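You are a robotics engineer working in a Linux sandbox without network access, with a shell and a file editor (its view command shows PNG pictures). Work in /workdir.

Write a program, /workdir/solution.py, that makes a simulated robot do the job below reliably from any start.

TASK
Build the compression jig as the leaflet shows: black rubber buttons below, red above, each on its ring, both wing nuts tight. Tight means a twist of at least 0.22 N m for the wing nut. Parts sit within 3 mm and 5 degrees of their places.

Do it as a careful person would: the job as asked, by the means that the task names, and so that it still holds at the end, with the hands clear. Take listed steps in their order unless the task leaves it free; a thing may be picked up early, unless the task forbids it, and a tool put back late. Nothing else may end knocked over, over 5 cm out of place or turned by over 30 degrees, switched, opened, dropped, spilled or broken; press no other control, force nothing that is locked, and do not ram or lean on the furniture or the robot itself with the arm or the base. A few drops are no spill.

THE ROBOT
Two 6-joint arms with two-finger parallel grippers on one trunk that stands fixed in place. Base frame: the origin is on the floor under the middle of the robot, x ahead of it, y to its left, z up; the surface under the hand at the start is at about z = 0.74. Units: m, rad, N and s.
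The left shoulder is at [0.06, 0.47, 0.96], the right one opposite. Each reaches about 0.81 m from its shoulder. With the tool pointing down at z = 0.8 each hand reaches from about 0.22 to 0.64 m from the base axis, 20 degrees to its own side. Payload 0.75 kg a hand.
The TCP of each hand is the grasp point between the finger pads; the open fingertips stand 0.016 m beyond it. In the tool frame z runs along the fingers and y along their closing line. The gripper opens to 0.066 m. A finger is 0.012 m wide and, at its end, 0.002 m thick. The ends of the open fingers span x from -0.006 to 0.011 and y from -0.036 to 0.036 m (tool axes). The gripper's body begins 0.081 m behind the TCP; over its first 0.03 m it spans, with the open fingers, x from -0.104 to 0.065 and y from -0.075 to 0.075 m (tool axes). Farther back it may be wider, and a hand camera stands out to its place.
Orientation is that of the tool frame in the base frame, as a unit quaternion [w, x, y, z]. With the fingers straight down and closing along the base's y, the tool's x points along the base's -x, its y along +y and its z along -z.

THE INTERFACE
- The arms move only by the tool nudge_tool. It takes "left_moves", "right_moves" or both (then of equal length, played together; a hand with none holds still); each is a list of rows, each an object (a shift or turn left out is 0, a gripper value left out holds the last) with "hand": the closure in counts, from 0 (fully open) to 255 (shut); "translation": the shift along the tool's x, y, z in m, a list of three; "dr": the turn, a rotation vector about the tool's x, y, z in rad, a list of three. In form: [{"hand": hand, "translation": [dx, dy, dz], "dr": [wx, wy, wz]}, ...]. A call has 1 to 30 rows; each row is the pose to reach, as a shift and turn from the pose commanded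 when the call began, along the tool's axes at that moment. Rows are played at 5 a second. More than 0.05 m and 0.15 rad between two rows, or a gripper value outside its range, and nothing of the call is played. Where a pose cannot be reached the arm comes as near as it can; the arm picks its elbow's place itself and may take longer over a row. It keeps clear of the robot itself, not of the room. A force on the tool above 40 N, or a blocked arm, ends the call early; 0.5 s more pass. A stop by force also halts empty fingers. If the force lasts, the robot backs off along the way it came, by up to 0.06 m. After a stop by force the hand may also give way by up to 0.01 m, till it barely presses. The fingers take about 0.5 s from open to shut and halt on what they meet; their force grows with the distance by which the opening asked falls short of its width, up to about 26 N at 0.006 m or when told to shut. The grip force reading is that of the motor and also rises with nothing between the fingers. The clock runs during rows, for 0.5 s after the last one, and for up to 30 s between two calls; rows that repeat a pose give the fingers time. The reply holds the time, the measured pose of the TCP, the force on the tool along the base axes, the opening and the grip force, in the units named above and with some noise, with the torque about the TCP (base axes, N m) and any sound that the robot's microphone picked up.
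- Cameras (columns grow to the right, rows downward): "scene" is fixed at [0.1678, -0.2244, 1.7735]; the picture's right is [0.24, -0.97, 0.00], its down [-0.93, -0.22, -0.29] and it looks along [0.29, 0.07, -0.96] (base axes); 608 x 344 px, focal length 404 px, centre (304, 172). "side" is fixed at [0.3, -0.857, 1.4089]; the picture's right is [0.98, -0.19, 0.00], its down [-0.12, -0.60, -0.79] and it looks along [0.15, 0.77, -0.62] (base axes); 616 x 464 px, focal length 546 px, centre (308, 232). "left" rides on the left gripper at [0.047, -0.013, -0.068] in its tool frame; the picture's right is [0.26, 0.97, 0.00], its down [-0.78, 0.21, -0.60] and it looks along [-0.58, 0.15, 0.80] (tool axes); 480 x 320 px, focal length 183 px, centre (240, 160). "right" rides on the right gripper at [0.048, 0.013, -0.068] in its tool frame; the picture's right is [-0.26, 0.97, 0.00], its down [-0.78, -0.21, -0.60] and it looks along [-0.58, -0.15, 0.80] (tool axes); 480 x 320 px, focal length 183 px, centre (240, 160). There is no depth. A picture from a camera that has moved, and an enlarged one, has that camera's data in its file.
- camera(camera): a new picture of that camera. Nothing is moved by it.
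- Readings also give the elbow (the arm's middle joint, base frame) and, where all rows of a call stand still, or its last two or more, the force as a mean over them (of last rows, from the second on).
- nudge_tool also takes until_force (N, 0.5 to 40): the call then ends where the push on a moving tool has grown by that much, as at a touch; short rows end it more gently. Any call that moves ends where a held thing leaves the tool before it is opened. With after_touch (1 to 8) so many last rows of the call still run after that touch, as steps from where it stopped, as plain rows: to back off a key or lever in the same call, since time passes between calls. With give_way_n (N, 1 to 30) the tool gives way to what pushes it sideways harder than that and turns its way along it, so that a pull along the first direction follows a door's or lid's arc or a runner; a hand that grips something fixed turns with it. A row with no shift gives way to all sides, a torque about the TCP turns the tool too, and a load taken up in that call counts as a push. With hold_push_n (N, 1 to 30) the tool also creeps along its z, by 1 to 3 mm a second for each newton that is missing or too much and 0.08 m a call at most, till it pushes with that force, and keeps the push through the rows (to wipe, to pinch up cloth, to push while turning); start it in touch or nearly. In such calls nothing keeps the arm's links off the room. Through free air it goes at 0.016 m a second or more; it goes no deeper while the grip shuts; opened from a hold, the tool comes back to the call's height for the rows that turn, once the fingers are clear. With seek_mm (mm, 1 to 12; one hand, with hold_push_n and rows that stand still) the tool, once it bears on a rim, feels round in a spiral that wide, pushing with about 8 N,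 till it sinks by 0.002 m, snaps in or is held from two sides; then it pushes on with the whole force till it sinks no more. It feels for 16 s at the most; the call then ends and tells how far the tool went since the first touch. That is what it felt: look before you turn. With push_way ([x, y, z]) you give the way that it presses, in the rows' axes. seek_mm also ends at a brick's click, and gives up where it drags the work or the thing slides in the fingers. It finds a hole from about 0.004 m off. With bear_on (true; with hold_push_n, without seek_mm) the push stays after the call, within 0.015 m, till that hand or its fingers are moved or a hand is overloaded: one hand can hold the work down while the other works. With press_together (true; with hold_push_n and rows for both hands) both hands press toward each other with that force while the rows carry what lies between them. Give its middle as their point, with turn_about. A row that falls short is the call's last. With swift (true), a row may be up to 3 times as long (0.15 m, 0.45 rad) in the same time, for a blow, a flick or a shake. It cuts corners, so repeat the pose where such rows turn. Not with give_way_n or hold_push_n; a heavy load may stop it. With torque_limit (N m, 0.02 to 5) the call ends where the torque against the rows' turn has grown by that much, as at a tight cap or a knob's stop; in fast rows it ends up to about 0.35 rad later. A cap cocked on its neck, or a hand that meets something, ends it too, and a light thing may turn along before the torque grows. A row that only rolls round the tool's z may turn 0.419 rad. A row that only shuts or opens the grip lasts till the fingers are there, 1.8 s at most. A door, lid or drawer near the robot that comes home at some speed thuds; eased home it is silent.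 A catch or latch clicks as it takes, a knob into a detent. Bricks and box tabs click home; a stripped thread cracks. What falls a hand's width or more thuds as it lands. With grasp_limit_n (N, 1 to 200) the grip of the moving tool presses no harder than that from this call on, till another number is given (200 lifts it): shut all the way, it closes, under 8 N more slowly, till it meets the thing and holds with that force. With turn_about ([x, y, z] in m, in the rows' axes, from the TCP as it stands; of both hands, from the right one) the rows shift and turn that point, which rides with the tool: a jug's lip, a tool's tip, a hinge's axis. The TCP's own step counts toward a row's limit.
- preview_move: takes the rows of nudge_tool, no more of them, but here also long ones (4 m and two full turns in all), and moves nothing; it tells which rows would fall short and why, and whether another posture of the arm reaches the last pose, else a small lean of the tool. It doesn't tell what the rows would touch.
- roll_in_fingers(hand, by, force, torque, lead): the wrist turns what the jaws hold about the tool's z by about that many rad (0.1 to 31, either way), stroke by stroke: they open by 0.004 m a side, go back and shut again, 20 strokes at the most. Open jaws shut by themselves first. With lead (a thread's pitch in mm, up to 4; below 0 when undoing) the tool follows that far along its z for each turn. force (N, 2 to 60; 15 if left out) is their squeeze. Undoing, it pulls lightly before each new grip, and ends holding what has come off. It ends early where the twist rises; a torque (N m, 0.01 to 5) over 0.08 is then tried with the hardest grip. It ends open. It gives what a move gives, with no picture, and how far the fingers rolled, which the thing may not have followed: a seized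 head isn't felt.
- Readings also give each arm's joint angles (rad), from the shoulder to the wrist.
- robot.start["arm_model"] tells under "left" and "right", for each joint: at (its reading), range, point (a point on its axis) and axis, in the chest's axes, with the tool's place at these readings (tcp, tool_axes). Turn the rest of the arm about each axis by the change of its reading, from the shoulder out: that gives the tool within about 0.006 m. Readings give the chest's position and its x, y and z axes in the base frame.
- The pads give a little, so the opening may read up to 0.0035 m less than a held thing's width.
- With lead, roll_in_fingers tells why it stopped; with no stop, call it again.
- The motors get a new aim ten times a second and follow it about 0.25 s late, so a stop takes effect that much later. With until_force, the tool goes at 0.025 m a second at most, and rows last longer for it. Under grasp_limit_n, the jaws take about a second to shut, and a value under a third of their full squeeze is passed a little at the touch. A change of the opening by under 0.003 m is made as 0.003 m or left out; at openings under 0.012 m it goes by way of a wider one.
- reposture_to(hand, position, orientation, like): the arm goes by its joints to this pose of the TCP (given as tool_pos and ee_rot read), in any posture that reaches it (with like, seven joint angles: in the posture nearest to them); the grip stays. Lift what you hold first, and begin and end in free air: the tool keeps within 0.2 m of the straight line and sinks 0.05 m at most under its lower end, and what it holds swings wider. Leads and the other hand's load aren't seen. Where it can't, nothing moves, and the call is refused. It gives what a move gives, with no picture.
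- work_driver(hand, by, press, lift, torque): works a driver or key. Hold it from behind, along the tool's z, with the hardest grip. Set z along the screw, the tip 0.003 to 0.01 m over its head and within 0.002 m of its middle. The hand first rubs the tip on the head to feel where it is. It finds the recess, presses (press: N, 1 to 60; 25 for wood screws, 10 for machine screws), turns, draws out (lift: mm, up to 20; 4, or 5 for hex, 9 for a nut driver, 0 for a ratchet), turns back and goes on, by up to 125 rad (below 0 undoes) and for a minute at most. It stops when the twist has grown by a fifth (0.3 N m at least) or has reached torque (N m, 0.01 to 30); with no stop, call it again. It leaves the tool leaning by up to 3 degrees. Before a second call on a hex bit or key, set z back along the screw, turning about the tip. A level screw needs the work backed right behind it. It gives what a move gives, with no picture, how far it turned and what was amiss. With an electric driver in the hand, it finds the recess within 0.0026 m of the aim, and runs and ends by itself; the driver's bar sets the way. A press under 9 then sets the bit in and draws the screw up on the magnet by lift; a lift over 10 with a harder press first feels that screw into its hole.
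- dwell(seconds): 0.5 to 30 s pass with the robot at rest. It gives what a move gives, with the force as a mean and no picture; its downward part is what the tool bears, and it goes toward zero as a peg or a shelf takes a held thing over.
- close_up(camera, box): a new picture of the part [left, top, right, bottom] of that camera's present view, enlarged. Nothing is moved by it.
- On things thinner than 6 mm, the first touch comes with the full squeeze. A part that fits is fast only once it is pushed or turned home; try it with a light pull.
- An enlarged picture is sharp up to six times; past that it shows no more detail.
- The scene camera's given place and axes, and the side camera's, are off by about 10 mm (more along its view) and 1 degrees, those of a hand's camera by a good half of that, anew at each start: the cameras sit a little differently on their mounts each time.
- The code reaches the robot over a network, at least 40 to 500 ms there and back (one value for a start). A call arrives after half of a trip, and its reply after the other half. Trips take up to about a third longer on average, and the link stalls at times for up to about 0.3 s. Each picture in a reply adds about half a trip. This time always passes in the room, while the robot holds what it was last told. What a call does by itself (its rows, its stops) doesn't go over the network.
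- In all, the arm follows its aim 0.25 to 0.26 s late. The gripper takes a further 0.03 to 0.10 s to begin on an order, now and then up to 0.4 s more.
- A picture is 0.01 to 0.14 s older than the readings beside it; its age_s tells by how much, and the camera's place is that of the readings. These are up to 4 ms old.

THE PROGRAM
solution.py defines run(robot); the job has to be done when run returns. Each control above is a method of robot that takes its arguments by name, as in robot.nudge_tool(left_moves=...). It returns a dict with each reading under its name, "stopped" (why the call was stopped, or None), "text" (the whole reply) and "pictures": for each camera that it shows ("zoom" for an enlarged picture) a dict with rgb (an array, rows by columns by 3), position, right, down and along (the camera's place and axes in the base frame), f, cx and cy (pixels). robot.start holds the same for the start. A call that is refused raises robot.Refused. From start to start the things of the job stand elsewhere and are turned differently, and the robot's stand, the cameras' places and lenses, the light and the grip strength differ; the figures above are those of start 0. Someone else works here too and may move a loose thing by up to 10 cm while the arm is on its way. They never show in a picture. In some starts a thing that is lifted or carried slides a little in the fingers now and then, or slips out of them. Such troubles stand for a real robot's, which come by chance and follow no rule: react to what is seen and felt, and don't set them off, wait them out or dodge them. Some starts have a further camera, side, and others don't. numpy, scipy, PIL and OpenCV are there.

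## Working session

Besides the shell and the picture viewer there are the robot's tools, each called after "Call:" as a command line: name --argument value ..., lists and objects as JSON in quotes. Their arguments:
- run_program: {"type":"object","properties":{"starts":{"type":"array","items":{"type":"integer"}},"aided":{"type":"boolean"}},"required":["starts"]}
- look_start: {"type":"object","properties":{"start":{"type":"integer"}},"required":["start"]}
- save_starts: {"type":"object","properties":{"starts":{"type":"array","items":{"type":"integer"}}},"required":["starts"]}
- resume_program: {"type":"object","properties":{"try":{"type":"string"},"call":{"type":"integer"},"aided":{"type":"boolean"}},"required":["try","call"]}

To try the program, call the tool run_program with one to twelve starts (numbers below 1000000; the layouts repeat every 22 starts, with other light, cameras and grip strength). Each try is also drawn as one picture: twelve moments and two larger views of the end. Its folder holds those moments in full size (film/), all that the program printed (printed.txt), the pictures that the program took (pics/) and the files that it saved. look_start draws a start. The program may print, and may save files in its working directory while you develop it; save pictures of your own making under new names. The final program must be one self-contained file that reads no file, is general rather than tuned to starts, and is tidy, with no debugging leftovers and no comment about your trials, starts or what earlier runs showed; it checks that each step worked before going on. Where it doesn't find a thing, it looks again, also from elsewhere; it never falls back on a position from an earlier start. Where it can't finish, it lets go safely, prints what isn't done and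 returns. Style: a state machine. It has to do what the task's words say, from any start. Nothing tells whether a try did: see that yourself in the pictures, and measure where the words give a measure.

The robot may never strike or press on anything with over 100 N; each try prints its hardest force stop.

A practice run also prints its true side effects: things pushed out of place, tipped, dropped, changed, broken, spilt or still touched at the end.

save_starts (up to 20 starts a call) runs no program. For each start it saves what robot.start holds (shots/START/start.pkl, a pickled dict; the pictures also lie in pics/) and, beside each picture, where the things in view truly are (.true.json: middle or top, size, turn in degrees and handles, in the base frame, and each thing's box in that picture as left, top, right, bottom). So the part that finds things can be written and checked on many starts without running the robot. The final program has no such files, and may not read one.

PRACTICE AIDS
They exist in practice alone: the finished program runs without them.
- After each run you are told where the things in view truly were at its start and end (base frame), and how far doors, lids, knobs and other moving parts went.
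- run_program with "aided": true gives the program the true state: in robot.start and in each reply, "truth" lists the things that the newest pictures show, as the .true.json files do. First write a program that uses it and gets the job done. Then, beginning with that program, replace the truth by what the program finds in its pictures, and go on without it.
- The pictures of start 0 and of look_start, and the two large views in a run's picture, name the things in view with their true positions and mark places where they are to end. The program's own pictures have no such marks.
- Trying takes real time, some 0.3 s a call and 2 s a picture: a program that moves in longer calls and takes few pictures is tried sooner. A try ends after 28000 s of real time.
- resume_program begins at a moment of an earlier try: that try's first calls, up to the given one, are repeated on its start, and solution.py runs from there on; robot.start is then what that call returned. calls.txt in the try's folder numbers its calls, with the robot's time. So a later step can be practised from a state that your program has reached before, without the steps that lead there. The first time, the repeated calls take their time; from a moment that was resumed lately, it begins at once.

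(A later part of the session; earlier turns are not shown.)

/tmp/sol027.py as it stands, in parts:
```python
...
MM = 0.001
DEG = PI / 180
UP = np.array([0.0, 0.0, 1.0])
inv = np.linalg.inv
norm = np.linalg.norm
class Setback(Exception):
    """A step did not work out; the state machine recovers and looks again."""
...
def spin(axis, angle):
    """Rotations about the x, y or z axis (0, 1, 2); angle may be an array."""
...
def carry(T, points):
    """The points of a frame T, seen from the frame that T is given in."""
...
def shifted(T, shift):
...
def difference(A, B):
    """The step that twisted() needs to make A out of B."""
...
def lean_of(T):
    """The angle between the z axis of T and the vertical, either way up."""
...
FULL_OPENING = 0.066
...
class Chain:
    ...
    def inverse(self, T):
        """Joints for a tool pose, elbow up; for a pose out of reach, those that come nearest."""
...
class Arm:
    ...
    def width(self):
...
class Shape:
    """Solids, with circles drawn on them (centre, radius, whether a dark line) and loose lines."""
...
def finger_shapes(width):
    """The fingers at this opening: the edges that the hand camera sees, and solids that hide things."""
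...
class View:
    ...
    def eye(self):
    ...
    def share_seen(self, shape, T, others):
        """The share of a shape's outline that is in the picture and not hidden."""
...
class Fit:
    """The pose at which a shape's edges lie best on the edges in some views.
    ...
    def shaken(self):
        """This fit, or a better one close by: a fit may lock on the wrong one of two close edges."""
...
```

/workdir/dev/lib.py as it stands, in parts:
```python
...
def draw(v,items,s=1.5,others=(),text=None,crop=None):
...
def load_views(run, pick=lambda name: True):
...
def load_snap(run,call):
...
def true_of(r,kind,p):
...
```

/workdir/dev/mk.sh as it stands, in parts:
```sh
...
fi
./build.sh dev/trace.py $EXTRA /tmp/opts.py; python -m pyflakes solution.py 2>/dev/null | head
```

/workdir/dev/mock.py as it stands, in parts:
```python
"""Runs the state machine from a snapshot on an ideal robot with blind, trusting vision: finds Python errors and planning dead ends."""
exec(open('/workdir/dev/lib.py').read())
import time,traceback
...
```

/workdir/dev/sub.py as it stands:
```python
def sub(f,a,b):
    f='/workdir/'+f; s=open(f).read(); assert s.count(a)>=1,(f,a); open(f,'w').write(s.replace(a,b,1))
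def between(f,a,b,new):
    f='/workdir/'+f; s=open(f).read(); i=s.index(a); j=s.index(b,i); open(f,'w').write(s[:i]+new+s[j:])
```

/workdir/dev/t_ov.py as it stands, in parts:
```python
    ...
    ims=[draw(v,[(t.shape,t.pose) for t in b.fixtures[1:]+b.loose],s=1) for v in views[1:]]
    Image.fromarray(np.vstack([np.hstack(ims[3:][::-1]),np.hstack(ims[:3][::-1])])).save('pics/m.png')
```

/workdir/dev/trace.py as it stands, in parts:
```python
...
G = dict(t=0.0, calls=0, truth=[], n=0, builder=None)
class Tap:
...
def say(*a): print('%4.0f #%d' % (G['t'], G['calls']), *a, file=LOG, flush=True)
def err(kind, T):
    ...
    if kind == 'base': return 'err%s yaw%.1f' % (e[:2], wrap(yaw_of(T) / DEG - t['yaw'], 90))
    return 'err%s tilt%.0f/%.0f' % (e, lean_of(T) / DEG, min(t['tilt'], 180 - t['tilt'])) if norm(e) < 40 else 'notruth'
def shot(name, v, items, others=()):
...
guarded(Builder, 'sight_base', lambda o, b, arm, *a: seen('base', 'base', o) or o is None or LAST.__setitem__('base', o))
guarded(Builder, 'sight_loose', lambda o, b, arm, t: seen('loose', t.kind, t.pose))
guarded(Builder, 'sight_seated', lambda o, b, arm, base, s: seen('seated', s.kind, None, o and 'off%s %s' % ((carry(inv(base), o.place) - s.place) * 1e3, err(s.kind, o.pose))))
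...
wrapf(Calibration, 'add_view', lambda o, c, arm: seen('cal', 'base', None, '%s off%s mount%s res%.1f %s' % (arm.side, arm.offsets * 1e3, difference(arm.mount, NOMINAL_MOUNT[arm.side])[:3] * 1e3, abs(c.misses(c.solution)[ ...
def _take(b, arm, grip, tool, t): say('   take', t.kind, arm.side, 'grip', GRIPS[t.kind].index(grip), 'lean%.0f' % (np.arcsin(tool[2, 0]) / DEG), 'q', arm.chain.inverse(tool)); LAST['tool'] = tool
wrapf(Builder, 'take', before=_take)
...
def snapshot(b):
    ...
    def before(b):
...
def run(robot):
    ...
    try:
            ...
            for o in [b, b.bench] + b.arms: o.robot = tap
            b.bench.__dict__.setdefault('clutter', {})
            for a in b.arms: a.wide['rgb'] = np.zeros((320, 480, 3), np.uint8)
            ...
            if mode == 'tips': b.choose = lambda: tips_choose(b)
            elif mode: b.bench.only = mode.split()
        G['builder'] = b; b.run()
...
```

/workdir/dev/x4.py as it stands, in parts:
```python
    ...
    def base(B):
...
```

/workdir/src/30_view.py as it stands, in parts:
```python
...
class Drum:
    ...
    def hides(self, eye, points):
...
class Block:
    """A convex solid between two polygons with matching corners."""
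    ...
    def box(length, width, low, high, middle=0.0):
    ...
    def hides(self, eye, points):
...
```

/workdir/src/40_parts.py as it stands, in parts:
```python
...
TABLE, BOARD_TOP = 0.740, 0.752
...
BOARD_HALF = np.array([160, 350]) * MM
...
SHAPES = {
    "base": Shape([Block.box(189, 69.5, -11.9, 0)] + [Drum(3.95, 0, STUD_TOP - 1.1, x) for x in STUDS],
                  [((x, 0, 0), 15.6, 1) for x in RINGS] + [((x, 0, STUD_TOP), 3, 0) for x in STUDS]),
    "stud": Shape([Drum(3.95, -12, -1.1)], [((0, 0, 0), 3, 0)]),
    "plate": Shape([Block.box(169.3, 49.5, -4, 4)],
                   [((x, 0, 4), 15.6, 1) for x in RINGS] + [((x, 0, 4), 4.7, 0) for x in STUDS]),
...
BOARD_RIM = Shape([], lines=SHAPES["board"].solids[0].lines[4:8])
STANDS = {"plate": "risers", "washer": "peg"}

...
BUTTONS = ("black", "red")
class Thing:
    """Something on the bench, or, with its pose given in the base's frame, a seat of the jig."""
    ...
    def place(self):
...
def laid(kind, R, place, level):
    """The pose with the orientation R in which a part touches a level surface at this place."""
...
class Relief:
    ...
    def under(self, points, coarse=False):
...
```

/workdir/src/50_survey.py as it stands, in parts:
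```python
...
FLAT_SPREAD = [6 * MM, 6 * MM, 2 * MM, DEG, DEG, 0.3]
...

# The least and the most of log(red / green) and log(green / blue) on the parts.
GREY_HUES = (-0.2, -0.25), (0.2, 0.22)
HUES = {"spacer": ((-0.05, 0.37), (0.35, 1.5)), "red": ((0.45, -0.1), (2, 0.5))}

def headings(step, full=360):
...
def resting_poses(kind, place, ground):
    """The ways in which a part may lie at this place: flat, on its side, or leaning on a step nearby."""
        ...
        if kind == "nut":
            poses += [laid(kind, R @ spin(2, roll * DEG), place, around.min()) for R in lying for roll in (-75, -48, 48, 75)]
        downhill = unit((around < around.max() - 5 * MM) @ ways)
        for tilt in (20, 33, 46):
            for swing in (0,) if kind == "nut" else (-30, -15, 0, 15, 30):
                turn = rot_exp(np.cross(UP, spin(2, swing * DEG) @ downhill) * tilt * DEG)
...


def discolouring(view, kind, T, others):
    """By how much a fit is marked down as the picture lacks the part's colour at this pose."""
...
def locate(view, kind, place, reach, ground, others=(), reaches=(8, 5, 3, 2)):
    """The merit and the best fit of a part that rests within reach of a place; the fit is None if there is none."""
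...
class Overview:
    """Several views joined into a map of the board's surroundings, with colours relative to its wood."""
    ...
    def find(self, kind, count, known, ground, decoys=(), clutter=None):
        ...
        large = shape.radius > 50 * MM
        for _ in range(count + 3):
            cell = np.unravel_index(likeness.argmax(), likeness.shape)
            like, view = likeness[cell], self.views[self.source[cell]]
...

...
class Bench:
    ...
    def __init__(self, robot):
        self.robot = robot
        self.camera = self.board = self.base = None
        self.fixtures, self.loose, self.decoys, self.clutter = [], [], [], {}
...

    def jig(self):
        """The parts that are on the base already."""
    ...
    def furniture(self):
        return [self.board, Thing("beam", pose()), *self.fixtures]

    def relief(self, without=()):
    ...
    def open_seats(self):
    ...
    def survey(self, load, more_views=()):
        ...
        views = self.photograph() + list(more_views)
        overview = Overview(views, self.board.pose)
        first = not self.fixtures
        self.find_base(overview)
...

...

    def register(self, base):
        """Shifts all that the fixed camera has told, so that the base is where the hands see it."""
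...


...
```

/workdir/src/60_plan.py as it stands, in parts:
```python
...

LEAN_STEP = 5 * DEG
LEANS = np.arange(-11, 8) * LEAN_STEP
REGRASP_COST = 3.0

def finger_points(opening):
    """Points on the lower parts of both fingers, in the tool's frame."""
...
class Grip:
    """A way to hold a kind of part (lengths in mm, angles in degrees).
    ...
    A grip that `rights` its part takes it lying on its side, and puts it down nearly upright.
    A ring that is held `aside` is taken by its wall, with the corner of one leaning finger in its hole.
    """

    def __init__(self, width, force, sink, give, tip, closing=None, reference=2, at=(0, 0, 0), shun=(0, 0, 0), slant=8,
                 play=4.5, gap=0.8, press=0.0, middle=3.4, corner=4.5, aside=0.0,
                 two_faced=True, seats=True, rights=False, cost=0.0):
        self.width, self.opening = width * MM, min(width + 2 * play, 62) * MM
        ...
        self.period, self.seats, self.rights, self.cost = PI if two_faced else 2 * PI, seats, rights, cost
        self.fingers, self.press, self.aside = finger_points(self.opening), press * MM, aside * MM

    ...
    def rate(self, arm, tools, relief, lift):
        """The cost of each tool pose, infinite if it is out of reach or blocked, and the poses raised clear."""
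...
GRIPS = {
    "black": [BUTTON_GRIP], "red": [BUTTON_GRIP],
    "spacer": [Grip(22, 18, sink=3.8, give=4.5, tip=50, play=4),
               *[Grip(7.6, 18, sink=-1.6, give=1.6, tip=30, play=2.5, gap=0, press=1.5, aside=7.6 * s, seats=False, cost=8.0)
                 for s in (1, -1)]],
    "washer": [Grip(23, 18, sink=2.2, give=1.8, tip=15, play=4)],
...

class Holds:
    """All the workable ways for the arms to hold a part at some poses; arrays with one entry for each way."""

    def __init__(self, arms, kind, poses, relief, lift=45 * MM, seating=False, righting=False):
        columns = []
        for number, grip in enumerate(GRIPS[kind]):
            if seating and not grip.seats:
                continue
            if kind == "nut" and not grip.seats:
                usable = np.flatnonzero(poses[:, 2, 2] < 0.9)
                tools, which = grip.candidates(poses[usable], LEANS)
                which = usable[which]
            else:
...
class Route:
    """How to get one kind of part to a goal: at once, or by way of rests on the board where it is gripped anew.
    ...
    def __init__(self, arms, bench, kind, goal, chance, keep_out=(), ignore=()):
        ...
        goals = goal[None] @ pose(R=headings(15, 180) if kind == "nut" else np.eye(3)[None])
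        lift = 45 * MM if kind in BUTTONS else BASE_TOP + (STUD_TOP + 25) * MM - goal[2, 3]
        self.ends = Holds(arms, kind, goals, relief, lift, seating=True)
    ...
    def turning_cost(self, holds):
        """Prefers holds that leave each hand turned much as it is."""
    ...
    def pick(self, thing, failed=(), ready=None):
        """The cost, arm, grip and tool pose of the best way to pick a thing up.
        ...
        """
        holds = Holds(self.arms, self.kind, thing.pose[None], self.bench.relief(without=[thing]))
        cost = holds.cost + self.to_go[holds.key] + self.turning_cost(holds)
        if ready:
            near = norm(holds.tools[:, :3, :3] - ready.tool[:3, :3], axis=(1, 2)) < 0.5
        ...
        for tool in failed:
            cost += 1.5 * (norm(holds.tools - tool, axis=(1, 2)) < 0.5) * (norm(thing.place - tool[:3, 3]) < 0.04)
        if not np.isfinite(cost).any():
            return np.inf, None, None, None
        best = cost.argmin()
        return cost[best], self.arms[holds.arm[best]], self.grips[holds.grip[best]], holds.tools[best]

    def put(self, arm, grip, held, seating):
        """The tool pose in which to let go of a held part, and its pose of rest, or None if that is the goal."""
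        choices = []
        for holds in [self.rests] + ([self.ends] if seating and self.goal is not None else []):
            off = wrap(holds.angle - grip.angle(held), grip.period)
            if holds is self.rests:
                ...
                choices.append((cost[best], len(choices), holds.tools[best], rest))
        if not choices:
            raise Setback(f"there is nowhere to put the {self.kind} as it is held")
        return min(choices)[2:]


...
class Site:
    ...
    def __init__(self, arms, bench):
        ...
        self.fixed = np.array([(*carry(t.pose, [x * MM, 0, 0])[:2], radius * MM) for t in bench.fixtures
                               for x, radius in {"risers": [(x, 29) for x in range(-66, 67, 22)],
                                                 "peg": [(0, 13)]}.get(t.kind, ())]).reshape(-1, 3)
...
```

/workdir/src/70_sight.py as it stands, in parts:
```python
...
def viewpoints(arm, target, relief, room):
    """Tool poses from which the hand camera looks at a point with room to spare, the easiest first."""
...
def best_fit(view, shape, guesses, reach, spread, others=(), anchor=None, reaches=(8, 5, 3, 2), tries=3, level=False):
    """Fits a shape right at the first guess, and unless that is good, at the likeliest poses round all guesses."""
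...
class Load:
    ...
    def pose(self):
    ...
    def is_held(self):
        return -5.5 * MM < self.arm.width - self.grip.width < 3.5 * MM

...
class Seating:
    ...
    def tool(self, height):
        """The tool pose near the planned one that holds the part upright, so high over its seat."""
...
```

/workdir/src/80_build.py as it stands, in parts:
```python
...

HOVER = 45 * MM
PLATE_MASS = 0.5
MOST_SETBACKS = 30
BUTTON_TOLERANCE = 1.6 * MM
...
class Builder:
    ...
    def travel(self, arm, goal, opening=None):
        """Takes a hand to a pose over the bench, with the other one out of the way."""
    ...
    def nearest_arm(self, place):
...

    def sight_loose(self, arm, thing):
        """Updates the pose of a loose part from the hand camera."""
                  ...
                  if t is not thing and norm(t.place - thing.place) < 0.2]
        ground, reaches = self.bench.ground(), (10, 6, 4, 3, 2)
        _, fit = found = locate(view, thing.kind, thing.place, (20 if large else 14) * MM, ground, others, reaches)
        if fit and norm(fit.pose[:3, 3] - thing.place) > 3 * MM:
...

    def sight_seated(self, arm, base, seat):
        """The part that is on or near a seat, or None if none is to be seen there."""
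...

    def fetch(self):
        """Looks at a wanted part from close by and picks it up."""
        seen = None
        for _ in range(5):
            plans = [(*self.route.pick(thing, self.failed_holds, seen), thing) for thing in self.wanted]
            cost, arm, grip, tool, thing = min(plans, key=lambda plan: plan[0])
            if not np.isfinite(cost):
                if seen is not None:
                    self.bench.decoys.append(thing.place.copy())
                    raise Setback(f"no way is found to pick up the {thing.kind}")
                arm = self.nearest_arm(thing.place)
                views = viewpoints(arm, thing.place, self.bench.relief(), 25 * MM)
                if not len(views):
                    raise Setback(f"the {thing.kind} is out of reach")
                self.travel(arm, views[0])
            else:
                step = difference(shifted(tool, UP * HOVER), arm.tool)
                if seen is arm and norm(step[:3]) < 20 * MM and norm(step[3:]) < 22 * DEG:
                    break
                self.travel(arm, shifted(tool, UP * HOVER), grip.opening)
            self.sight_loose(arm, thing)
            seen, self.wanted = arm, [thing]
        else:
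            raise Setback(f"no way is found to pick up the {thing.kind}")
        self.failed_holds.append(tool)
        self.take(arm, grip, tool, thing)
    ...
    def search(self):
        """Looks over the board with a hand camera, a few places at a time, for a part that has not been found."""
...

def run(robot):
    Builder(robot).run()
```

```bash
cd /workdir && cat > /tmp/e.py <<'E'
exec(open('/workdir/dev/sub.py').read())
P,S,B,L='src/60_plan.py','src/50_survey.py','src/80_build.py','src/70_sight.py'
sub(P,"REGRASP_COST = 3.0","REGRASP_COST, SCOOP_COST = 3.0, 8.0")
sub(P,"""    A ring that is held `aside` is taken by its wall, with the corner of one leaning finger in its hole.
""","""    A ring that is held `aside` is taken by its wall, with the corner of one leaning finger in its hole.
    The fingers may shut by up to `slack` more than the part's width.
""")
sub(P,"middle=3.4, corner=4.5, aside=0.0,\n","middle=3.4, corner=4.5, aside=0.0, slack=5.5,\n")
sub(P,"self.fingers, self.press, self.aside = finger_points(self.opening), press * MM, aside * MM","self.fingers, self.press, self.aside, self.slack = finger_points(self.opening), press * MM, aside * MM, slack * MM")
sub(P,'''

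class Holds:
    """All the workable ways for the arms to hold a part at some poses; arrays with one entry for each way."""

    def __init__(self, arms, kind, poses, relief, lift=45 * MM, seating=False, righting=False):
        columns = []
        for number, grip in enumerate(GRIPS[kind]):
            if seating and not grip.seats:
                continue
            if kind == "nut" and not grip.seats:
''','''

def scoops(thing):
    """Grips of last resort for a small part: they straddle it just as it lies, and squeeze it till it stays."""
    body, grips = thing.shape.solids[0].corners / MM, []
    middle = body.mean(0)
    height = ((body - middle) @ thing.pose[2, :3]).max()
    for way in headings(5, 180)[..., 0] @ thing.pose[:3, :3]:
        spread = (thing.shape.corners / MM - middle) @ way
        askew = np.arccos(min(max(abs(way[2]), abs(way[1]) if thing.kind == "nut" else norm(way[:2])), 1))
        grips.append(Grip(np.ptp(spread), 14, sink=5, give=2.5 + height, tip=0, closing=way, play=4.5, gap=0.4, press=1,
                          at=middle + way * (spread.max() + spread.min()) / 2, slack=np.ptp(spread) - 1.5,
                          seats=False, cost=(askew / (20 * DEG)) ** 2))
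    return grips


def hover(tool):
    """The pose from which a hand sees the part that it is to take in this pose."""
    ahead = tool[:3, 2] * [1, 1, 0]
    return shifted(tool, HOVER * (UP - ahead * norm(ahead)))


class Holds:
    """All the workable ways for the arms to hold a part at some poses; arrays with one entry for each way."""

    def __init__(self, arms, kind, poses, relief, lift=HOVER, seating=False, righting=False, more_grips=()):
        columns = []
        for number, grip in enumerate([*GRIPS[kind], *more_grips]):
            if seating and not grip.seats:
                continue
            if grip in GRIPS["nut"][1:]:
''')
sub(P,"LEAN_STEP = 5 * DEG\n","HOVER = 45 * MM\nLEAN_STEP = 5 * DEG\n"); sub(B,"HOVER = 45 * MM\n","")
sub(P,"lift = 45 * MM if kind in BUTTONS","lift = HOVER if kind in BUTTONS")
sub(P,'''        holds = Holds(self.arms, self.kind, thing.pose[None], self.bench.relief(without=[thing]))
        cost = holds.cost + self.to_go[holds.key] + self.turning_cost(holds)
''','''        relief, last_resorts = self.bench.relief(without=[thing]), [] if self.kind == "plate" else scoops(thing)
        holds = Holds(self.arms, self.kind, thing.pose[None], relief, more_grips=last_resorts)
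        failed = [tool for tool in failed if norm(thing.place - tool[:3, 3]) < 0.04]
        may_fall = self.kind == "nut" and relief.under(thing.corners).min() < BOARD_TOP - MM
        cost = holds.cost + self.turning_cost(holds)
        proper = holds.grip < len(self.grips)
        cost[proper] += self.to_go[tuple(key[proper] for key in holds.key)] + 4 * len(failed) + 12 * may_fall
        cost[~proper] += SCOOP_COST + REGRASP_COST + self.value.min(initial=50)
''')
sub(P,"< 0.5) * (norm(thing.place - tool[:3, 3]) < 0.04)\n","< 0.5)\n")
sub(P,"self.grips[holds.grip[best]], holds.tools[best]","(self.grips + last_resorts)[holds.grip[best]], holds.tools[best]")
sub(P,'''        choices = []
        for holds in [self.rests] + ([self.ends] if seating and self.goal is not None else []):
''','''        if grip not in self.grips:
            return self.put_as_held(arm, grip, held)
        choices = []
        for holds in [self.rests] + ([self.ends] if seating and self.goal is not None else []):
''')
sub(P,'''        if not choices:
            raise Setback(f"there is nowhere to put the {self.kind} as it is held")
        return min(choices)[2:]
''','''        return min(choices)[2:] if choices else self.put_as_held(arm, grip, held)

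    def put_as_held(self, arm, grip, held):
        """The tool pose and the part's pose for putting it on a free spot, tilted just as it is."""
        parts = np.array([laid(self.kind, R, spot, BOARD_TOP) for spot in np.unique(self.poses[:, :2, 3], axis=0)
                          for R in headings(15) @ (arm.tool @ held)[:3, :3]]).reshape(-1, 4, 4)
        cost, tools = grip.rate(arm, parts @ inv(held), self.bench.relief(), HOVER)
        if self.kind == "plate" or not np.isfinite(cost).any():
            raise Setback(f"there is nowhere to put the {self.kind} as it is held")
        best = (cost + 20 * abs(norm(parts[:, :2, 3] - arm.chain.shoulder[:2], axis=1) - 0.47)).argmin()
        return tools[best], parts[best]
''')
sub(L,"return -5.5 * MM < self.arm.width","return -self.grip.slack < self.arm.width")
sub(B,"step = difference(shifted(tool, UP * HOVER), arm.tool)","step = difference(hover(tool), arm.tool)")
sub(B,"self.travel(arm, shifted(tool, UP * HOVER), grip.opening)","self.travel(arm, hover(tool), grip.opening)")
sub(B,'''        ground, reaches = self.bench.ground(), (10, 6, 4, 3, 2)
''','''        self.bench.see_rim(view, thing.place, others + [(thing.shape, thing.pose)] * large)
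        others.append((self.bench.slab.shape, shifted(self.bench.slab.pose, -UP * 2 * MM)))
        ground, reaches = self.bench.ground(), (10, 6, 4, 3, 2)
''')
sub(S,"self.camera = self.board = self.base = None","self.camera = self.board = self.slab = self.base = None")
sub(S,"return [self.board, Thing(\"beam\", pose()), *self.fixtures]","return [self.slab, Thing(\"beam\", pose()), *self.fixtures]")
sub(S,'''        overview = Overview(views, self.board.pose)
        first''','''        overview, self.slab = Overview(views, self.board.pose), self.board
        first''')
sub(S,'''    def register(self, base):''','''    def see_rim(self, view, place, others):
        """Near an edge, sets the slab of the board to where a hand sees that edge: a few millimetres matter there."""
        board, self.slab = self.board.pose, self.board
        local = carry(inv(board), place)
        gaps = abs(abs(local[:2]) - BOARD_HALF)
        if gaps.min() < 30 * MM:
            axis = gaps.argmin()
            local[axis], local[2] = np.sign(local[axis]) * BOARD_HALF[axis], 0
            rim, along = board @ pose(local), 60 * MM * np.eye(3)[1 - axis]
            foot_seen = carry(inv(rim), view.eye)[axis] * local[axis] > 0
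            edges = Shape([], lines=[(low - along, low + along) for low in UP * [[0], [TABLE - BOARD_TOP]][:1 + foot_seen]])
            spread = [4 * MM, 4 * MM, 0.1 * MM, 1e-3, 1e-3, 0.01]
            fit = max((Fit([(view, edges, others)], rim @ pose(shift * MM * np.eye(3)[axis]), spread, rim)
                       for shift in (0, -3, 3, -6, 6)), key=lambda fit: fit.trust)
            if fit.trust > 0.4:
                self.slab = Thing("board", fit.pose @ inv(rim) @ board)

    def register(self, base):''')
sub(S,'''        for _ in range(count + 3):
''','''        for _ in range(count + 3 + min(3 * len(decoys), 9)):
''')
E
python /tmp/e.py && grep -n "relief\b.*board\|\.board\b" src/*.py | grep -v "50_survey" ; cat > dev/t_edge.py <<'E'
exec(open('/workdir/dev/lib.py').read())
import time
class A:
    def look(s,*a): return s.v
ims=[]
for run,call,p in [('028_start24',452,[.674,-.104,.745]),('028_start24',536,[.674,-.104,.745]),('028_start37',626,[.667,-.064,.757]),('028_start37',645,[.673,-.07,.749]),('028_start37',677,[.68,-.067,.749]),
                   ('028_start40',288,[.545,.326,.75]),('028_start41',527,[.602,-.194,.761]),('028_start41',547,[.607,-.193,.76]),('028_start41',559,[.614,-.012,.748]),('028_start41',572,[.614,-.012,.748])]:
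    r=[r for r in load_views(run,lambda n:n.startswith('loose')) if r.call==call][0]; p=np.array(p)
    b=load_snap(run,call); b.bench.slab=b.bench.board; a=A(); a.v=r.view; th=Thing(r.kind,pose(p)); b.bench.loose=[t for t in b.bench.loose if norm(t.place-p)>.025]+[th]
    try: b.sight_loose(a,th)
    except Setback as e: print(run,call,e); continue
    t=true_of(r,r.kind,p); e=(th.place-t['centre'])*1e3 if t else None
    seat=[s for s in b.bench.open_seats() if s.kind==r.kind][0]
    route=Route(b.arms,b.bench,r.kind,b.bench.base.pose@seat.pose,b.chance,ignore=[th]); t0=time.time(); cost,arm,grip,tool=route.pick(th)
    print(run[-2:],call,'slab',(b.bench.slab.place-b.bench.board.place)*1e3,'at',th.place*1e3,'tilt%.0f'%(lean_of(th.pose)/DEG),'err',e if e is not None and norm(e)<40 else '','cost%.1f'%cost,'t%.1f'%(time.time()-t0))
    items=[(th.shape,th.pose),(BOARD_RIM,b.bench.slab.pose)]
    if grip:
        print('     ',arm.side,GRIPS[r.kind].index(grip) if grip in GRIPS[r.kind] else 'scoop %s w%.0f'%(grip.closing,grip.width*1e3),'lean%.0f'%(np.arcsin(tool[2,0])/DEG),'q',arm.chain.inverse(tool),'tip z%.1f'%(carry(tool,grip.fingers)[:,2].min()*1e3))
        items.append((finger_shapes(grip.opening)[0],tool))
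    ims.append(cv2.resize(draw(r.view,items,s=1,text=f'{run[-2:]} {call}'),(360,240)))
while len(ims)%4: ims.append(ims[0]*0)
Image.fromarray(np.vstack([np.hstack(ims[k:k+4]) for k in range(0,len(ims),4)])).save('pics/m.png')
E
python dev/t_edge.py
```

```text
src/60_plan.py:362:        local = carry(inv(self.bench.board.pose), base_at(states)[..., :3, 3])
src/80_build.py:480:        spots = [self.bench.base.place, *carry(self.bench.board.pose, SEARCH_SPOTS)]
24 452 slab [-3.56 -0.33 -0.  ] at [ 673.88 -101.68  742.96] tilt48 err [ 7.88 13.32 -2.04] cost18.7 t0.0
      right scoop [-0.18  0.95 -0.25] w23 lean-45 q [ 0.59  1.16  0.83 -0.43  0.42  0.57] tip z745.5
24 536 slab [-3.63 -0.49 -0.  ] at [ 672.17 -102.19  745.14] tilt47 err [ 6.17 12.81  0.14] cost17.9 t0.0
      right scoop [-0.06  0.98 -0.18] w23 lean-45 q [ 0.61  1.17  0.81 -0.56  0.47  0.76] tip z745.5
37 626 slab [-3.55 -0.46 -0.  ] at [663.57 -63.28 757.01] tilt81 err  cost15.4 t0.0
      right scoop [ 0.02 -0.2  -0.98] w20 lean-45 q [ 0.61  1.2   0.72 -0.15  0.44  0.2 ] tip z752.8
37 645 slab [-3.66 -0.46 -0.  ] at [668.14 -72.57 750.65] tilt88 err  cost17.7 t0.0
      right scoop [-0.28 -0.15 -0.95] w26 lean-45 q [ 0.61  1.21  0.71 -0.28  0.46  0.38] tip z748.4
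37 677 slab [-3.74 -0.47 -0.  ] at [675.76 -69.46 748.48] tilt89 err  costinf t0.0
40 288 slab [ 0.53 -2.22 -0.  ] at [542.77 326.32 750.12] tilt45 err [-2.23  8.32  0.12] cost2.1 t0.1
      left 0 lean15 q [0.18 0.76 1.46 0.33 0.9  1.56] tip z746.3
41 527 slab [-0.38  0.1   0.  ] at [ 601.78 -193.25  762.3 ] tilt88 err [ 1.78 -0.25  3.3 ] cost11.2 t0.0
      right scoop [ 0.03 -0.05  1.  ] w20 lean-10 q [ 0.5   1.07  0.77 -0.11  1.15  0.62] tip z757.1
41 547 slab [-0.16  0.13  0.  ] at [ 606.4  -202.24  759.65] tilt90 err [  4.4  -14.24   3.65] cost11.4 t0.1
      right scoop [0.03 0.01 1.  ] w19 lean-15 q [ 0.4   1.03  0.88  0.2   1.05 -0.82] tip z754.7
41 559 slab [-0.17 -0.52  0.  ] at [613.16 -13.83 749.88] tilt79 err  cost27.3 t0.0
      right scoop [-0.83 -0.48  0.29] w36 lean-45 q [ 0.65  1.17  0.78  0.38  0.45 -0.5 ] tip z752.4
41 572 slab [-1.13  0.74 -0.  ] at [614.76 -13.98 749.62] tilt81 err  cost23.9 t0.0
      right scoop [-0.75 -0.65  0.13] w32 lean-45 q [ 0.64  1.18  0.76  0.37  0.46 -0.5 ] tip z752.4
```

View /workdir/pics/m.png

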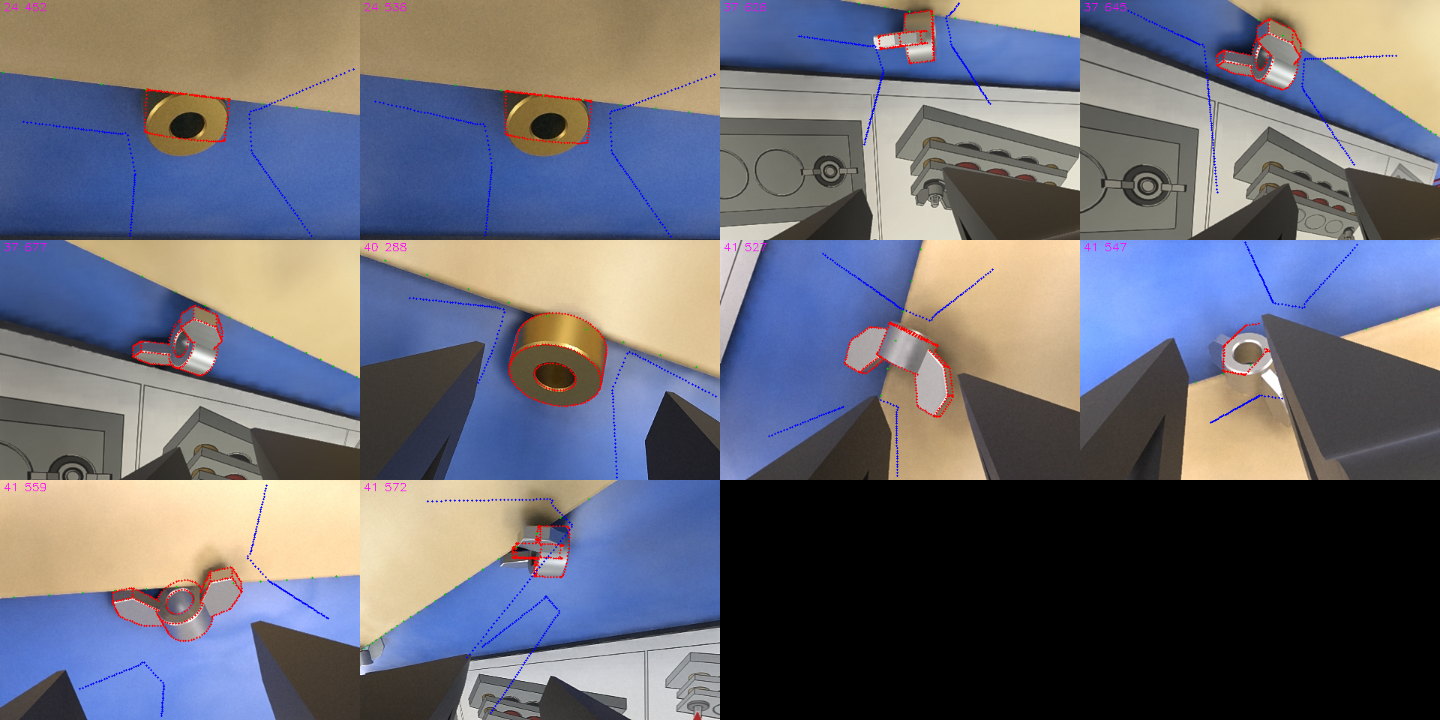

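```bash
cd /workdir && cat > /tmp/t.py <<'E'
exec(open('/workdir/dev/lib.py').read())
run,call,p='028_start24',452,np.array([.674,-.104,.745])
r=[r for r in load_views(run,lambda n:n.startswith('loose')) if r.call==call][0]
b=load_snap(run,call); b.bench.slab=b.bench.board; v=r.view; b.bench.see_rim(v,p,[]); ground=b.bench.ground(); others=[(SHAPES['board'],shifted(b.bench.slab.pose,-UP*.002))]
print(r.truth)
ims=[]
for s,T in v.search(SHAPES['spacer'],resting_poses('spacer',p,ground),.014,others)[:40]:
    c=Thing('spacer',T).corners
    if lean_of(T)<.1 or len(ims)<2:
        f=Fit([(v,SHAPES['spacer'],others)],T,FLAT_SPREAD,reaches=(10,6,4,3,2))
        print('%.2f'%s,T[:3,3]*1e3,round(lean_of(T)/DEG),np.quantile(ground.under(c)-c[:,2],.85)*1e3,'fit',f.trust,f.count,f.pose[:3,3]*1e3,discolouring(v,'spacer',f.pose,others))
        ims.append(draw(v,[(SHAPES['spacer'],f.pose)],s=2,others=others)[100:400,330:630])
Image.fromarray(np.hstack(ims)).save('pics/m.png')
E
python /tmp/t.py
```

```text
[{'name': 'compression jig base', 'centre': [0.413, -0.064, 0.79], 'size': [0.19, 0.07, 0.077], 'yaw': 127.0, 'tilt': 0, 'foot_top_z': [0.752, 0.829]}, {'name': 'brass spacer', 'centre': [0.666, -0.115, 0.745], 'size': [0.022, 0.022, 0.009], 'yaw': -5.0, 'tilt': 0, 'foot_top_z': [0.74, 0.749]}, {'name': 'brass spacer', 'centre': [0.455, -0.12, 0.789], 'size': [0.022, 0.022, 0.009], 'yaw': 7.0, 'tilt': 0, 'foot_top_z': [0.784, 0.794]}, {'name': 'black rubber button', 'centre': [0.434, -0.093, 0.77], 'size': [0.029, 0.029, 0.012], 'yaw': -176.0, 'tilt': 0, 'foot_top_z': [0.764, 0.776]}, {'name': 'black rubber button', 'centre': [0.393, -0.035, 0.77], 'size': [0.029, 0.029, 0.012], 'yaw': -20.0, 'tilt': 0, 'foot_top_z': [0.764, 0.776]}, {'name': 'black rubber button', 'centre': [0.413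, -0.064, 0.77], 'size': [0.029, 0.029, 0.012], 'yaw': 119.0, 'tilt': 0, 'foot_top_z': [0.764, 0.776]}, {'name': 'pressure plate', 'centre': [0.413, -0.065, 0.78], 'size': [0.17, 0.05, 0.008], 'yaw': -53.0, 'tilt': 0, 'foot_top_z': [0.776, 0.784]}, {'name': 'brass spacer', 'centre': [0.371, -0.008, 0.769], 'size': [0.022, 0.022, 0.009], 'yaw': 7.0, 'tilt': 0, 'foot_top_z': [0.764, 0.773]}, {'name': 'brass spacer', 'centre': [0.456, -0.12, 0.769], 'size': [0.022, 0.022, 0.009], 'yaw': -157.0, 'tilt': 0, 'foot_top_z': [0.764, 0.773]}, {'name': 'red rubber button', 'centre': [0.398, -0.196, 0.758], 'size': [0.029, 0.029, 0.012], 'yaw': 115.0, 'tilt': 0, 'foot_top_z': [0.752, 0.764]}, {'name': 'red rubber button', 'centre': [0.459, 0.232, 0.758], 'size': [0.029, 0.029, 0.012], 'yaw': 77.0, 'tilt': 0, 'foot_top_z': [0.752, 0.764]}, {'name': 'red rubber button', 'centre': [0.36, -0.096, 0.758], 'size': [0.029, 0.029, 0.012], 'yaw': -107.0, 'tilt': 0, 'foot_top_z': [0.752, 0.764]}, {'name': 'pressure plate', 'centre': [0.6, 0.14, 0.766], 'size': [0.17, 0.05, 0.008], 'yaw': -90.0, 'tilt': 0, 'foot_top_z': [0.762, 0.77]}, {'name': 'thick washer', 'centre': [0.58, -0.25, 0.762], 'size': [0.023, 0.023, 0.004], 'yaw': -90.0, 'tilt': 0, 'foot_top_z': [0.76, 0.764]}, {'name': 'thick washer', 'centre': [0.58, -0.31, 0.762], 'size': [0.023, 0.023, 0.004], 'yaw': -90.0, 'tilt': 0, 'foot_top_z': [0.76, 0.764]}, {'name': 'wing nut', 'centre': [0.608, -0.353, 0.76], 'size': [0.04, 0.016, 0.02], 'yaw': -76.0, 'tilt': 90, 'foot_top_z': [0.746, 0.773]}]
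0.56 [ 670.97 -103.64  744.8 ] 0 0.0 fit 0.7259146872005151 123 [ 672.16 -102.98  743.47] 0.0
0.50 [ 665.82 -105.67  751.18] 46 -1.1070186574622682 fit 0.7431867266346148 155 [ 672.53 -102.78  744.47] 0.0
```

View /workdir/pics/m.png

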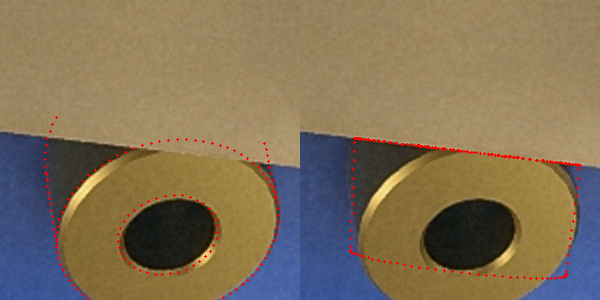

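```bash
cd /workdir && cat > /tmp/e.py <<'E'
exec(open('/workdir/dev/sub.py').read())
P,S,B,L='src/60_plan.py','src/50_survey.py','src/80_build.py','src/70_sight.py'
sub(B,'''        self.bench.see_rim(view, thing.place, others + [(thing.shape, thing.pose)] * large)
        others.append((self.bench.slab.shape, shifted(self.bench.slab.pose, -UP * 2 * MM)))
''','''        others += [] if large else self.bench.see_rim(view, thing.place, others)
''')
between(S,'    def see_rim(','    def register(','''    def see_rim(self, view, place, others):
        """Near an edge of the board, shifts its slab to where a hand sees it; returns the edge as a thing that hides."""
        board, self.slab = self.board.pose, self.board
        local = carry(inv(board), place)
        gaps = abs(abs(local[:2]) - BOARD_HALF)
        if gaps.min() > 30 * MM:
            return []
        outward = np.eye(3)[gaps.argmin()] * np.sign(local)
        rim = board @ pose(np.where(outward, outward * np.r_[BOARD_HALF, 0], local * [1, 1, 0]),
                           spin(2, np.arctan2(outward[1], outward[0])))
        edges = RIM_LINES[int(carry(inv(rim), view.eye)[0] > 0)]
        fit = max((Fit([(view, edges, others)], rim @ pose([shift * MM, 0, 0]), RIM_SPREAD, rim)
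                   for shift in (0, -3, 3, -6, 6)), key=lambda fit: fit.trust)
        if fit.trust < 0.4:
            return []
        self.slab = Thing("board", fit.pose @ inv(rim) @ board)
        return [(SHAPES["rim"], fit.pose)]

''')
sub(S,"\n\n# The least and","\nRIM_SPREAD = [4 * MM, 0.1 * MM, 0.1 * MM, 1e-3, 1e-3, 0.01]\n\n# The least and")
sub('src/40_parts.py','''    "risers":''','''    "rim": Shape([Block.box(2, 160, -12, 0.7, middle=-0.7)]),
    "risers":''')
sub('src/40_parts.py','''STANDS =''','''RIM_LINES = [Shape([], lines=[np.array([[0, -60, z], [0, 60, z]]) * MM for z in levels]) for levels in ((0,), (0, -12))]
STANDS =''')
E
python /tmp/e.py; grep -n "def between" -A5 dev/sub.py; grep -n "def box" -A4 src/30_view.py; python dev/t_edge.py; grep -n "def see_rim\|def register" src/50_survey.py
```

```text
3:def between(f,a,b,new):
4-    f='/workdir/'+f; s=open(f).read(); i=s.index(a); j=s.index(b,i); open(f,'w').write(s[:i]+new+s[j:])
61:    def box(length, width, low, high, middle=0.0):
62-        corners = np.array([[1, 1], [-1, 1], [-1, -1], [1, -1]]) * [length / 2, width / 2] + [middle, 0]
63-        return Block(np.c_[corners, [low] * 4], np.c_[corners, [high] * 4])
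64-
65-    def edges(self, eye, spacing):
24 452 slab [-3.57 -0.3  -0.  ] at [ 672.56 -102.69  743.02] tilt1 err [ 6.56 12.31 -1.98] cost23.8 t0.0
      right 1 lean-40 q [ 0.53  1.19  0.74 -0.01  0.52  0.01] tip z744.6
24 536 slab [-3.63 -0.45 -0.  ] at [ 671.88 -102.74  743.68] tilt1 err [ 5.88 12.26 -1.32] cost18.6 t0.0
      right scoop [ 0.    1.   -0.02] w22 lean-45 q [ 0.63  1.19  0.76 -0.64  0.55  0.9 ] tip z745.5
37 626 slab [-3.55 -0.47 -0.  ] at [663.47 -63.33 757.13] tilt81 err  cost15.3 t0.0
      right scoop [ 0.02 -0.2  -0.98] w21 lean-45 q [ 0.61  1.2   0.73 -0.15  0.44  0.2 ] tip z752.9
37 645 slab [-3.66 -0.48 -0.  ] at [668.04 -72.69 750.8 ] tilt88 err  cost17.6 t0.0
      right scoop [-0.28 -0.15 -0.95] w26 lean-45 q [ 0.61  1.21  0.71 -0.29  0.46  0.38] tip z748.4
37 677 slab [-3.74 -0.49 -0.  ] at [675.77 -69.46 748.48] tilt89 err  costinf t0.0
40 288 slab [ 6.98 -0.3  -0.01] at [543.24 326.36 744.51] tilt1 err [-1.76  8.36 -5.49] cost1.4 t0.1
      left 0 lean-10 q [ 0.35  0.83  1.31 -0.19  1.06  2.02] tip z741.4
41 527 slab [-0.39  0.09  0.  ] at [ 601.79 -193.28  762.23] tilt88 err [ 1.79 -0.28  3.23] cost11.2 t0.1
      right scoop [ 0.03 -0.04  1.  ] w20 lean-10 q [ 0.5   1.07  0.77 -0.11  1.15  0.62] tip z757.1
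41 547 slab [-0.15  0.13  0.  ] at [ 612.11 -188.72  747.4 ] tilt2 err [10.11 -0.72 -8.6 ] costinf t0.0
41 559 slab [-0.16 -0.54  0.  ] at [613.06 -13.88 749.99] tilt79 err  cost27.3 t0.0
      right scoop [-0.83 -0.48  0.29] w36 lean-45 q [ 0.65  1.17  0.78  0.38  0.44 -0.5 ] tip z752.4
41 572 slab [-1.13  0.74 -0.  ] at [613.51 -12.4  750.55] tilt90 err  cost21.8 t0.0
      right scoop [-0.66 -0.73  0.18] w30 lean-45 q [ 0.65  1.18  0.76  0.37  0.45 -0.49] tip z752.4
300:    def see_rim(self, view, place, others):
318:    def register(self, base):
```

```bash
cd /workdir && cat > /tmp/e.py <<'E'
exec(open('/workdir/dev/sub.py').read())
P,S,B,L='src/60_plan.py','src/50_survey.py','src/80_build.py','src/70_sight.py'
sub(S,"RIM_SPREAD = [4 * MM, 0.1 * MM,","RIM_SPREAD = [4 * MM, 4 * MM,")
between(P,"        grips.append(Grip(np.ptp","    return grips",'''        grips += [Grip(np.ptp(spread), 14, sink, give=sink + height - 2.5, tip=0, closing=way, gap=0.4, press=1,
                       at=middle + way * (spread.max() + spread.min()) / 2, slack=np.ptp(spread) - 1.5,
                       seats=False, cost=(askew / (20 * DEG)) ** 2 + (5 - sink) / 2) for sink in (5, 2, -1)]
''')
between(B,"    def sight_loose(","    def sight_seated(",'''    def sight_loose(self, arm, thing, again):
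        """Updates the pose of a loose part from the hand camera, which may have seen it before.

        Returns how sure that pose is: nothing if the part is not there.
        """
        large = thing.kind == "plate"
        view = arm.look(thing.place, thing.shape.radius + 16 * MM)
        others = [(t.shape, t.pose) for t in [self.bench.base] + self.bench.jig() + self.bench.loose
                  if t is not thing and norm(t.place - thing.place) < 0.2]
        others += [] if large else self.bench.see_rim(view, thing.place, others)
        ground, reaches = self.bench.ground(), (10, 6, 4, 3, 2)
        found = [locate(view, thing.kind, thing.place, (20 if large else 14) * MM, ground, others, reaches)]
        _, fit = found[0]
        if fit and norm(fit.pose[:3, 3] - thing.place) > 3 * MM:
            found.append(locate(view, thing.kind, fit.pose[:3, 3], 6 * MM, ground, others, reaches))
        if again:
            spread = [3 * MM, 3 * MM, 1.5 * MM, 0.08, 0.08, 0.08]
            fit = best_fit(view, thing.shape, [thing.pose], 4 * MM, spread, others, thing.pose)
            found.append((fit.trust + 0.06 - discolouring(view, thing.kind, fit.pose, others), fit))
        _, fit = max(found, key=lambda entry: entry[0])
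        fit = fit and fit.shaken()
        if not fit or fit.trust - discolouring(view, thing.kind, fit.pose, others) < 0.55:
            return 0.0
        corners, ray = carry(fit.pose, thing.shape.corners), fit.pose[:3, 3] - view.eye
        sunk = np.clip(np.quantile(ground.under(corners) - corners[:, 2], 0.9) - MM, 0, 4 * MM)
        thing.pose = shifted(fit.pose, sunk * ray / ray[2] * (thing.kind == "nut"))
        return fit.trust * min(view.share_seen(thing.shape, fit.pose, others) + 0.4 + large, 1)

''')
between(B,"    def fetch(","        self.failed_holds.append",'''    def fetch(self):
        """Looks at a wanted part from close by, and from elsewhere if that leaves doubt, and picks it up."""
        seen, sure, vantages = None, 1.0, 0
        for _ in range(8):
            plans = [(*self.route.pick(thing, self.failed_holds, seen), thing) for thing in self.wanted]
            cost, arm, grip, tool, thing = min(plans, key=lambda plan: plan[0])
            if np.isfinite(cost) and sure > (0 if vantages else 0.7):
                step = difference(hover(tool), arm.tool)
                if seen is arm and norm(step[:3]) < 20 * MM and norm(step[3:]) < 22 * DEG:
                    break
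                self.travel(arm, hover(tool), grip.opening)
            elif vantages < 1 + bool(seen):
                arm, vantages = arm or self.nearest_arm(thing.place), vantages + 1
                views = viewpoints(arm, thing.place, self.bench.relief(), 25 * MM)
                if not len(views):
                    raise Setback(f"the {thing.kind} is out of reach")
                self.travel(arm, views[self.chance.integers(min(len(views), 10 * vantages))], FULL_OPENING)
            else:
                self.bench.decoys.append(thing.place.copy())
                raise Setback(f"no way is found to pick up the {thing.kind}" if sure else f"the {thing.kind} is not there")
            sure, self.wanted = self.sight_loose(arm, thing, seen is arm), [thing]
            seen = arm if sure else seen
        else:
            raise Setback(f"no way is found to pick up the {thing.kind}")
''')
sub('dev/trace.py',"lambda o, b, arm, t: seen('loose', t.kind, t.pose))","lambda o, b, arm, t, again: seen('loose', t.kind, t.pose) or (o or 0) > .7 or say('     sure', o))")
sub('dev/trace.py',"GRIPS[t.kind].index(grip), 'lean","GRIPS[t.kind].index(grip) if grip in GRIPS[t.kind] else 'scoop%s w%.0f sink%.0f' % (np.array(grip.closing), grip.width * 1e3, grip.sink * 1e3), 'lean")
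sub('dev/trace.py',"b.bench.__dict__.setdefault('clutter', {})","b.bench.__dict__.setdefault('slab', b.bench.board)")
sub('dev/t_edge.py',"b.sight_loose(a,th)","print('sure %.2f'%b.sight_loose(a,th,False),end=' ')")
sub('dev/t_loose.py',"try: b.sight_loose(a,th)\n","b.bench.slab=b.bench.board\n        try:\n            sure=b.sight_loose(a,th,False)\n            if not sure: raise Setback('')\n            if sure<.7: out.append('%d:%s sure%.2f'%(r.call,r.kind[:2],sure))\n")
E
python /tmp/e.py; (python dev/t_edge.py > /tmp/a.txt 2>&1 &) ; timeout 400 python dev/t_loose.py '028_start2[2367]'; cat /tmp/a.txt
```

```text
028_start22 196:bl z0.8 tilt46/45, 366:re z4.7 tilt90/90
028_start23 228:bl z-0.1 tilt42/41, 373:re NONE
028_start26 119:sp NONE
028_start27 324:re z-2.4 tilt37/36
sure 0.81 24 452 slab [-3.56 -0.33 -0.  ] at [ 672.56 -102.69  743.02] tilt1 err [ 6.56 12.31 -1.98] cost23.8 t0.1
      right 1 lean-40 q [ 0.53  1.19  0.74 -0.01  0.52  0.01] tip z744.6
sure 0.79 24 536 slab [-3.63 -0.49 -0.  ] at [ 671.88 -102.74  743.68] tilt1 err [ 5.88 12.26 -1.32] cost18.6 t0.1
      right scoop [ 0.    1.   -0.02] w22 lean-45 q [ 0.63  1.19  0.76 -0.64  0.55  0.9 ] tip z745.5
sure 0.81 37 626 slab [-3.55 -0.46 -0.  ] at [663.47 -63.33 757.13] tilt81 err  cost15.3 t0.1
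      right scoop [ 0.02 -0.2  -0.98] w21 lean-45 q [ 0.61  1.2   0.73 -0.15  0.44  0.2 ] tip z752.9
sure 0.85 37 645 slab [-3.66 -0.46 -0.  ] at [668.04 -72.69 750.8 ] tilt88 err  cost17.6 t0.1
      right scoop [-0.28 -0.15 -0.95] w26 lean-45 q [ 0.61  1.21  0.71 -0.29  0.46  0.38] tip z748.4
sure 0.83 37 677 slab [-3.74 -0.47 -0.  ] at [675.77 -69.46 748.48] tilt89 err  cost21.5 t0.1
      right scoop [-0.53 -0.17 -0.83] w31 lean-50 q [ 0.59  1.22  0.76 -0.17  0.3   0.2 ] tip z746.4
sure 0.80 40 288 slab [ 0.53 -2.22 -0.  ] at [542.75 326.33 750.04] tilt45 err [-2.25  8.33  0.04] cost2.1 t0.1
      left 0 lean15 q [0.18 0.76 1.46 0.33 0.9  1.56] tip z746.2
sure 0.82 41 527 slab [-0.38  0.1   0.  ] at [ 601.79 -193.28  762.23] tilt88 err [ 1.79 -0.28  3.23] cost11.2 t0.1
      right scoop [ 0.03 -0.04  1.  ] w20 lean-10 q [ 0.5   1.07  0.77 -0.11  1.15  0.62] tip z757.1
sure 0.56 41 547 slab [-0.16  0.13  0.  ] at [ 612.11 -188.72  747.4 ] tilt2 err [10.11 -0.72 -8.6 ] costinf t0.1
sure 0.87 41 559 slab [-0.17 -0.52  0.  ] at [613.06 -13.88 749.99] tilt79 err  cost27.3 t0.1
      right scoop [-0.83 -0.48  0.29] w36 lean-45 q [ 0.65  1.17  0.78  0.38  0.44 -0.5 ] tip z752.4
sure 0.56 41 572 slab [-1.13  0.74 -0.  ] at [613.51 -12.4  750.55] tilt90 err  cost21.8 t0.1
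      right scoop [-0.66 -0.73  0.18] w30 lean-45 q [ 0.65  1.18  0.76  0.37  0.45 -0.49] tip z752.4
```

```bash
cd /workdir && cat > /tmp/e.py <<'E'
exec(open('/workdir/dev/sub.py').read())
P,S,B,L='src/60_plan.py','src/50_survey.py','src/80_build.py','src/70_sight.py'
sub(P,"give=sink + height - 2.5","give=sink + height - 1.5")
sub(S,'''for roll in (-75, -48, 48, 75)]
''','''for roll in (-75, -48, 48, 75)]
            poses += [laid(kind, R @ spin(1, dip * DEG) @ spin(0, tilt * DEG), place, around.min() + 4 * MM)
                      for R in headings(20) for dip, tilt in ((30, 0), (150, 0), (150, 40), (150, -40))]
''')
sub('dev/trace.py',"            elif mode:","            elif mode == 'edge': b.choose = lambda: edge_choose(b)\n            elif mode:")
sub('dev/trace.py',"def run(robot):",'''def edge_choose(b):
    snapshot(b)
    out = lambda t: (abs(carry(inv(b.bench.board.pose), t.place)[:2]) - BOARD_HALF).max()
    c = [t for t in b.bench.loose if t.kind not in STANDS and out(t) > -14 * MM]
    say('EDGE', [(t.kind, round(out(t) * 1e3)) for t in c])
    if not c:
        if G.get('checked'): return None
        G['checked'] = 1; return b.survey
    G['checked'] = 0; b.wanted = c[:1]; b.route = Route(b.arms, b.bench, c[0].kind, None, b.chance, ignore=b.wanted)
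    return b.fetch
def run(robot):''')
E
python /tmp/e.py; python dev/t_edge.py | grep -A1 "452\|547"; dev/mk.sh "setbacks=6,watch=0,mode='edge'"; timeout 300 python dev/mock.py 0 2>&1 | tail -3;  dev/mk.sh "setbacks=6,watch=0,mode='edge'"
```

```text
sure 0.81 24 452 slab [-3.56 -0.33 -0.  ] at [ 672.56 -102.69  743.02] tilt1 err [ 6.56 12.31 -1.98] cost18.4 t0.1
      right scoop [-0.21  0.98 -0.01] w22 lean-45 q [ 0.61  1.17  0.81 -0.56  0.47  0.76] tip z745.5
--
sure 0.56 41 547 slab [-0.16  0.13  0.  ] at [ 612.11 -188.72  747.4 ] tilt2 err [10.11 -0.72 -8.6 ] cost29.2 t0.1
      right scoop [ 0.97 -0.25 -0.01] w40 lean-15 q [ 0.51  1.07  0.83 -0.15  1.02  0.57] tip z746.0
2540 solution.py
    return [self.slab, Thing("beam", pose()), *self.fixtures]
            ^^^^^^^^^
AttributeError: 'Bench' object has no attribute 'slab'
2540 solution.py
```

```bash
cd /workdir && grep -n "Bench\|\.board" dev/mock.py | cut -c1-200
```

```text
31:Builder.sight_loose=lambda *a:None; Bench.survey=lambda *a:None
```

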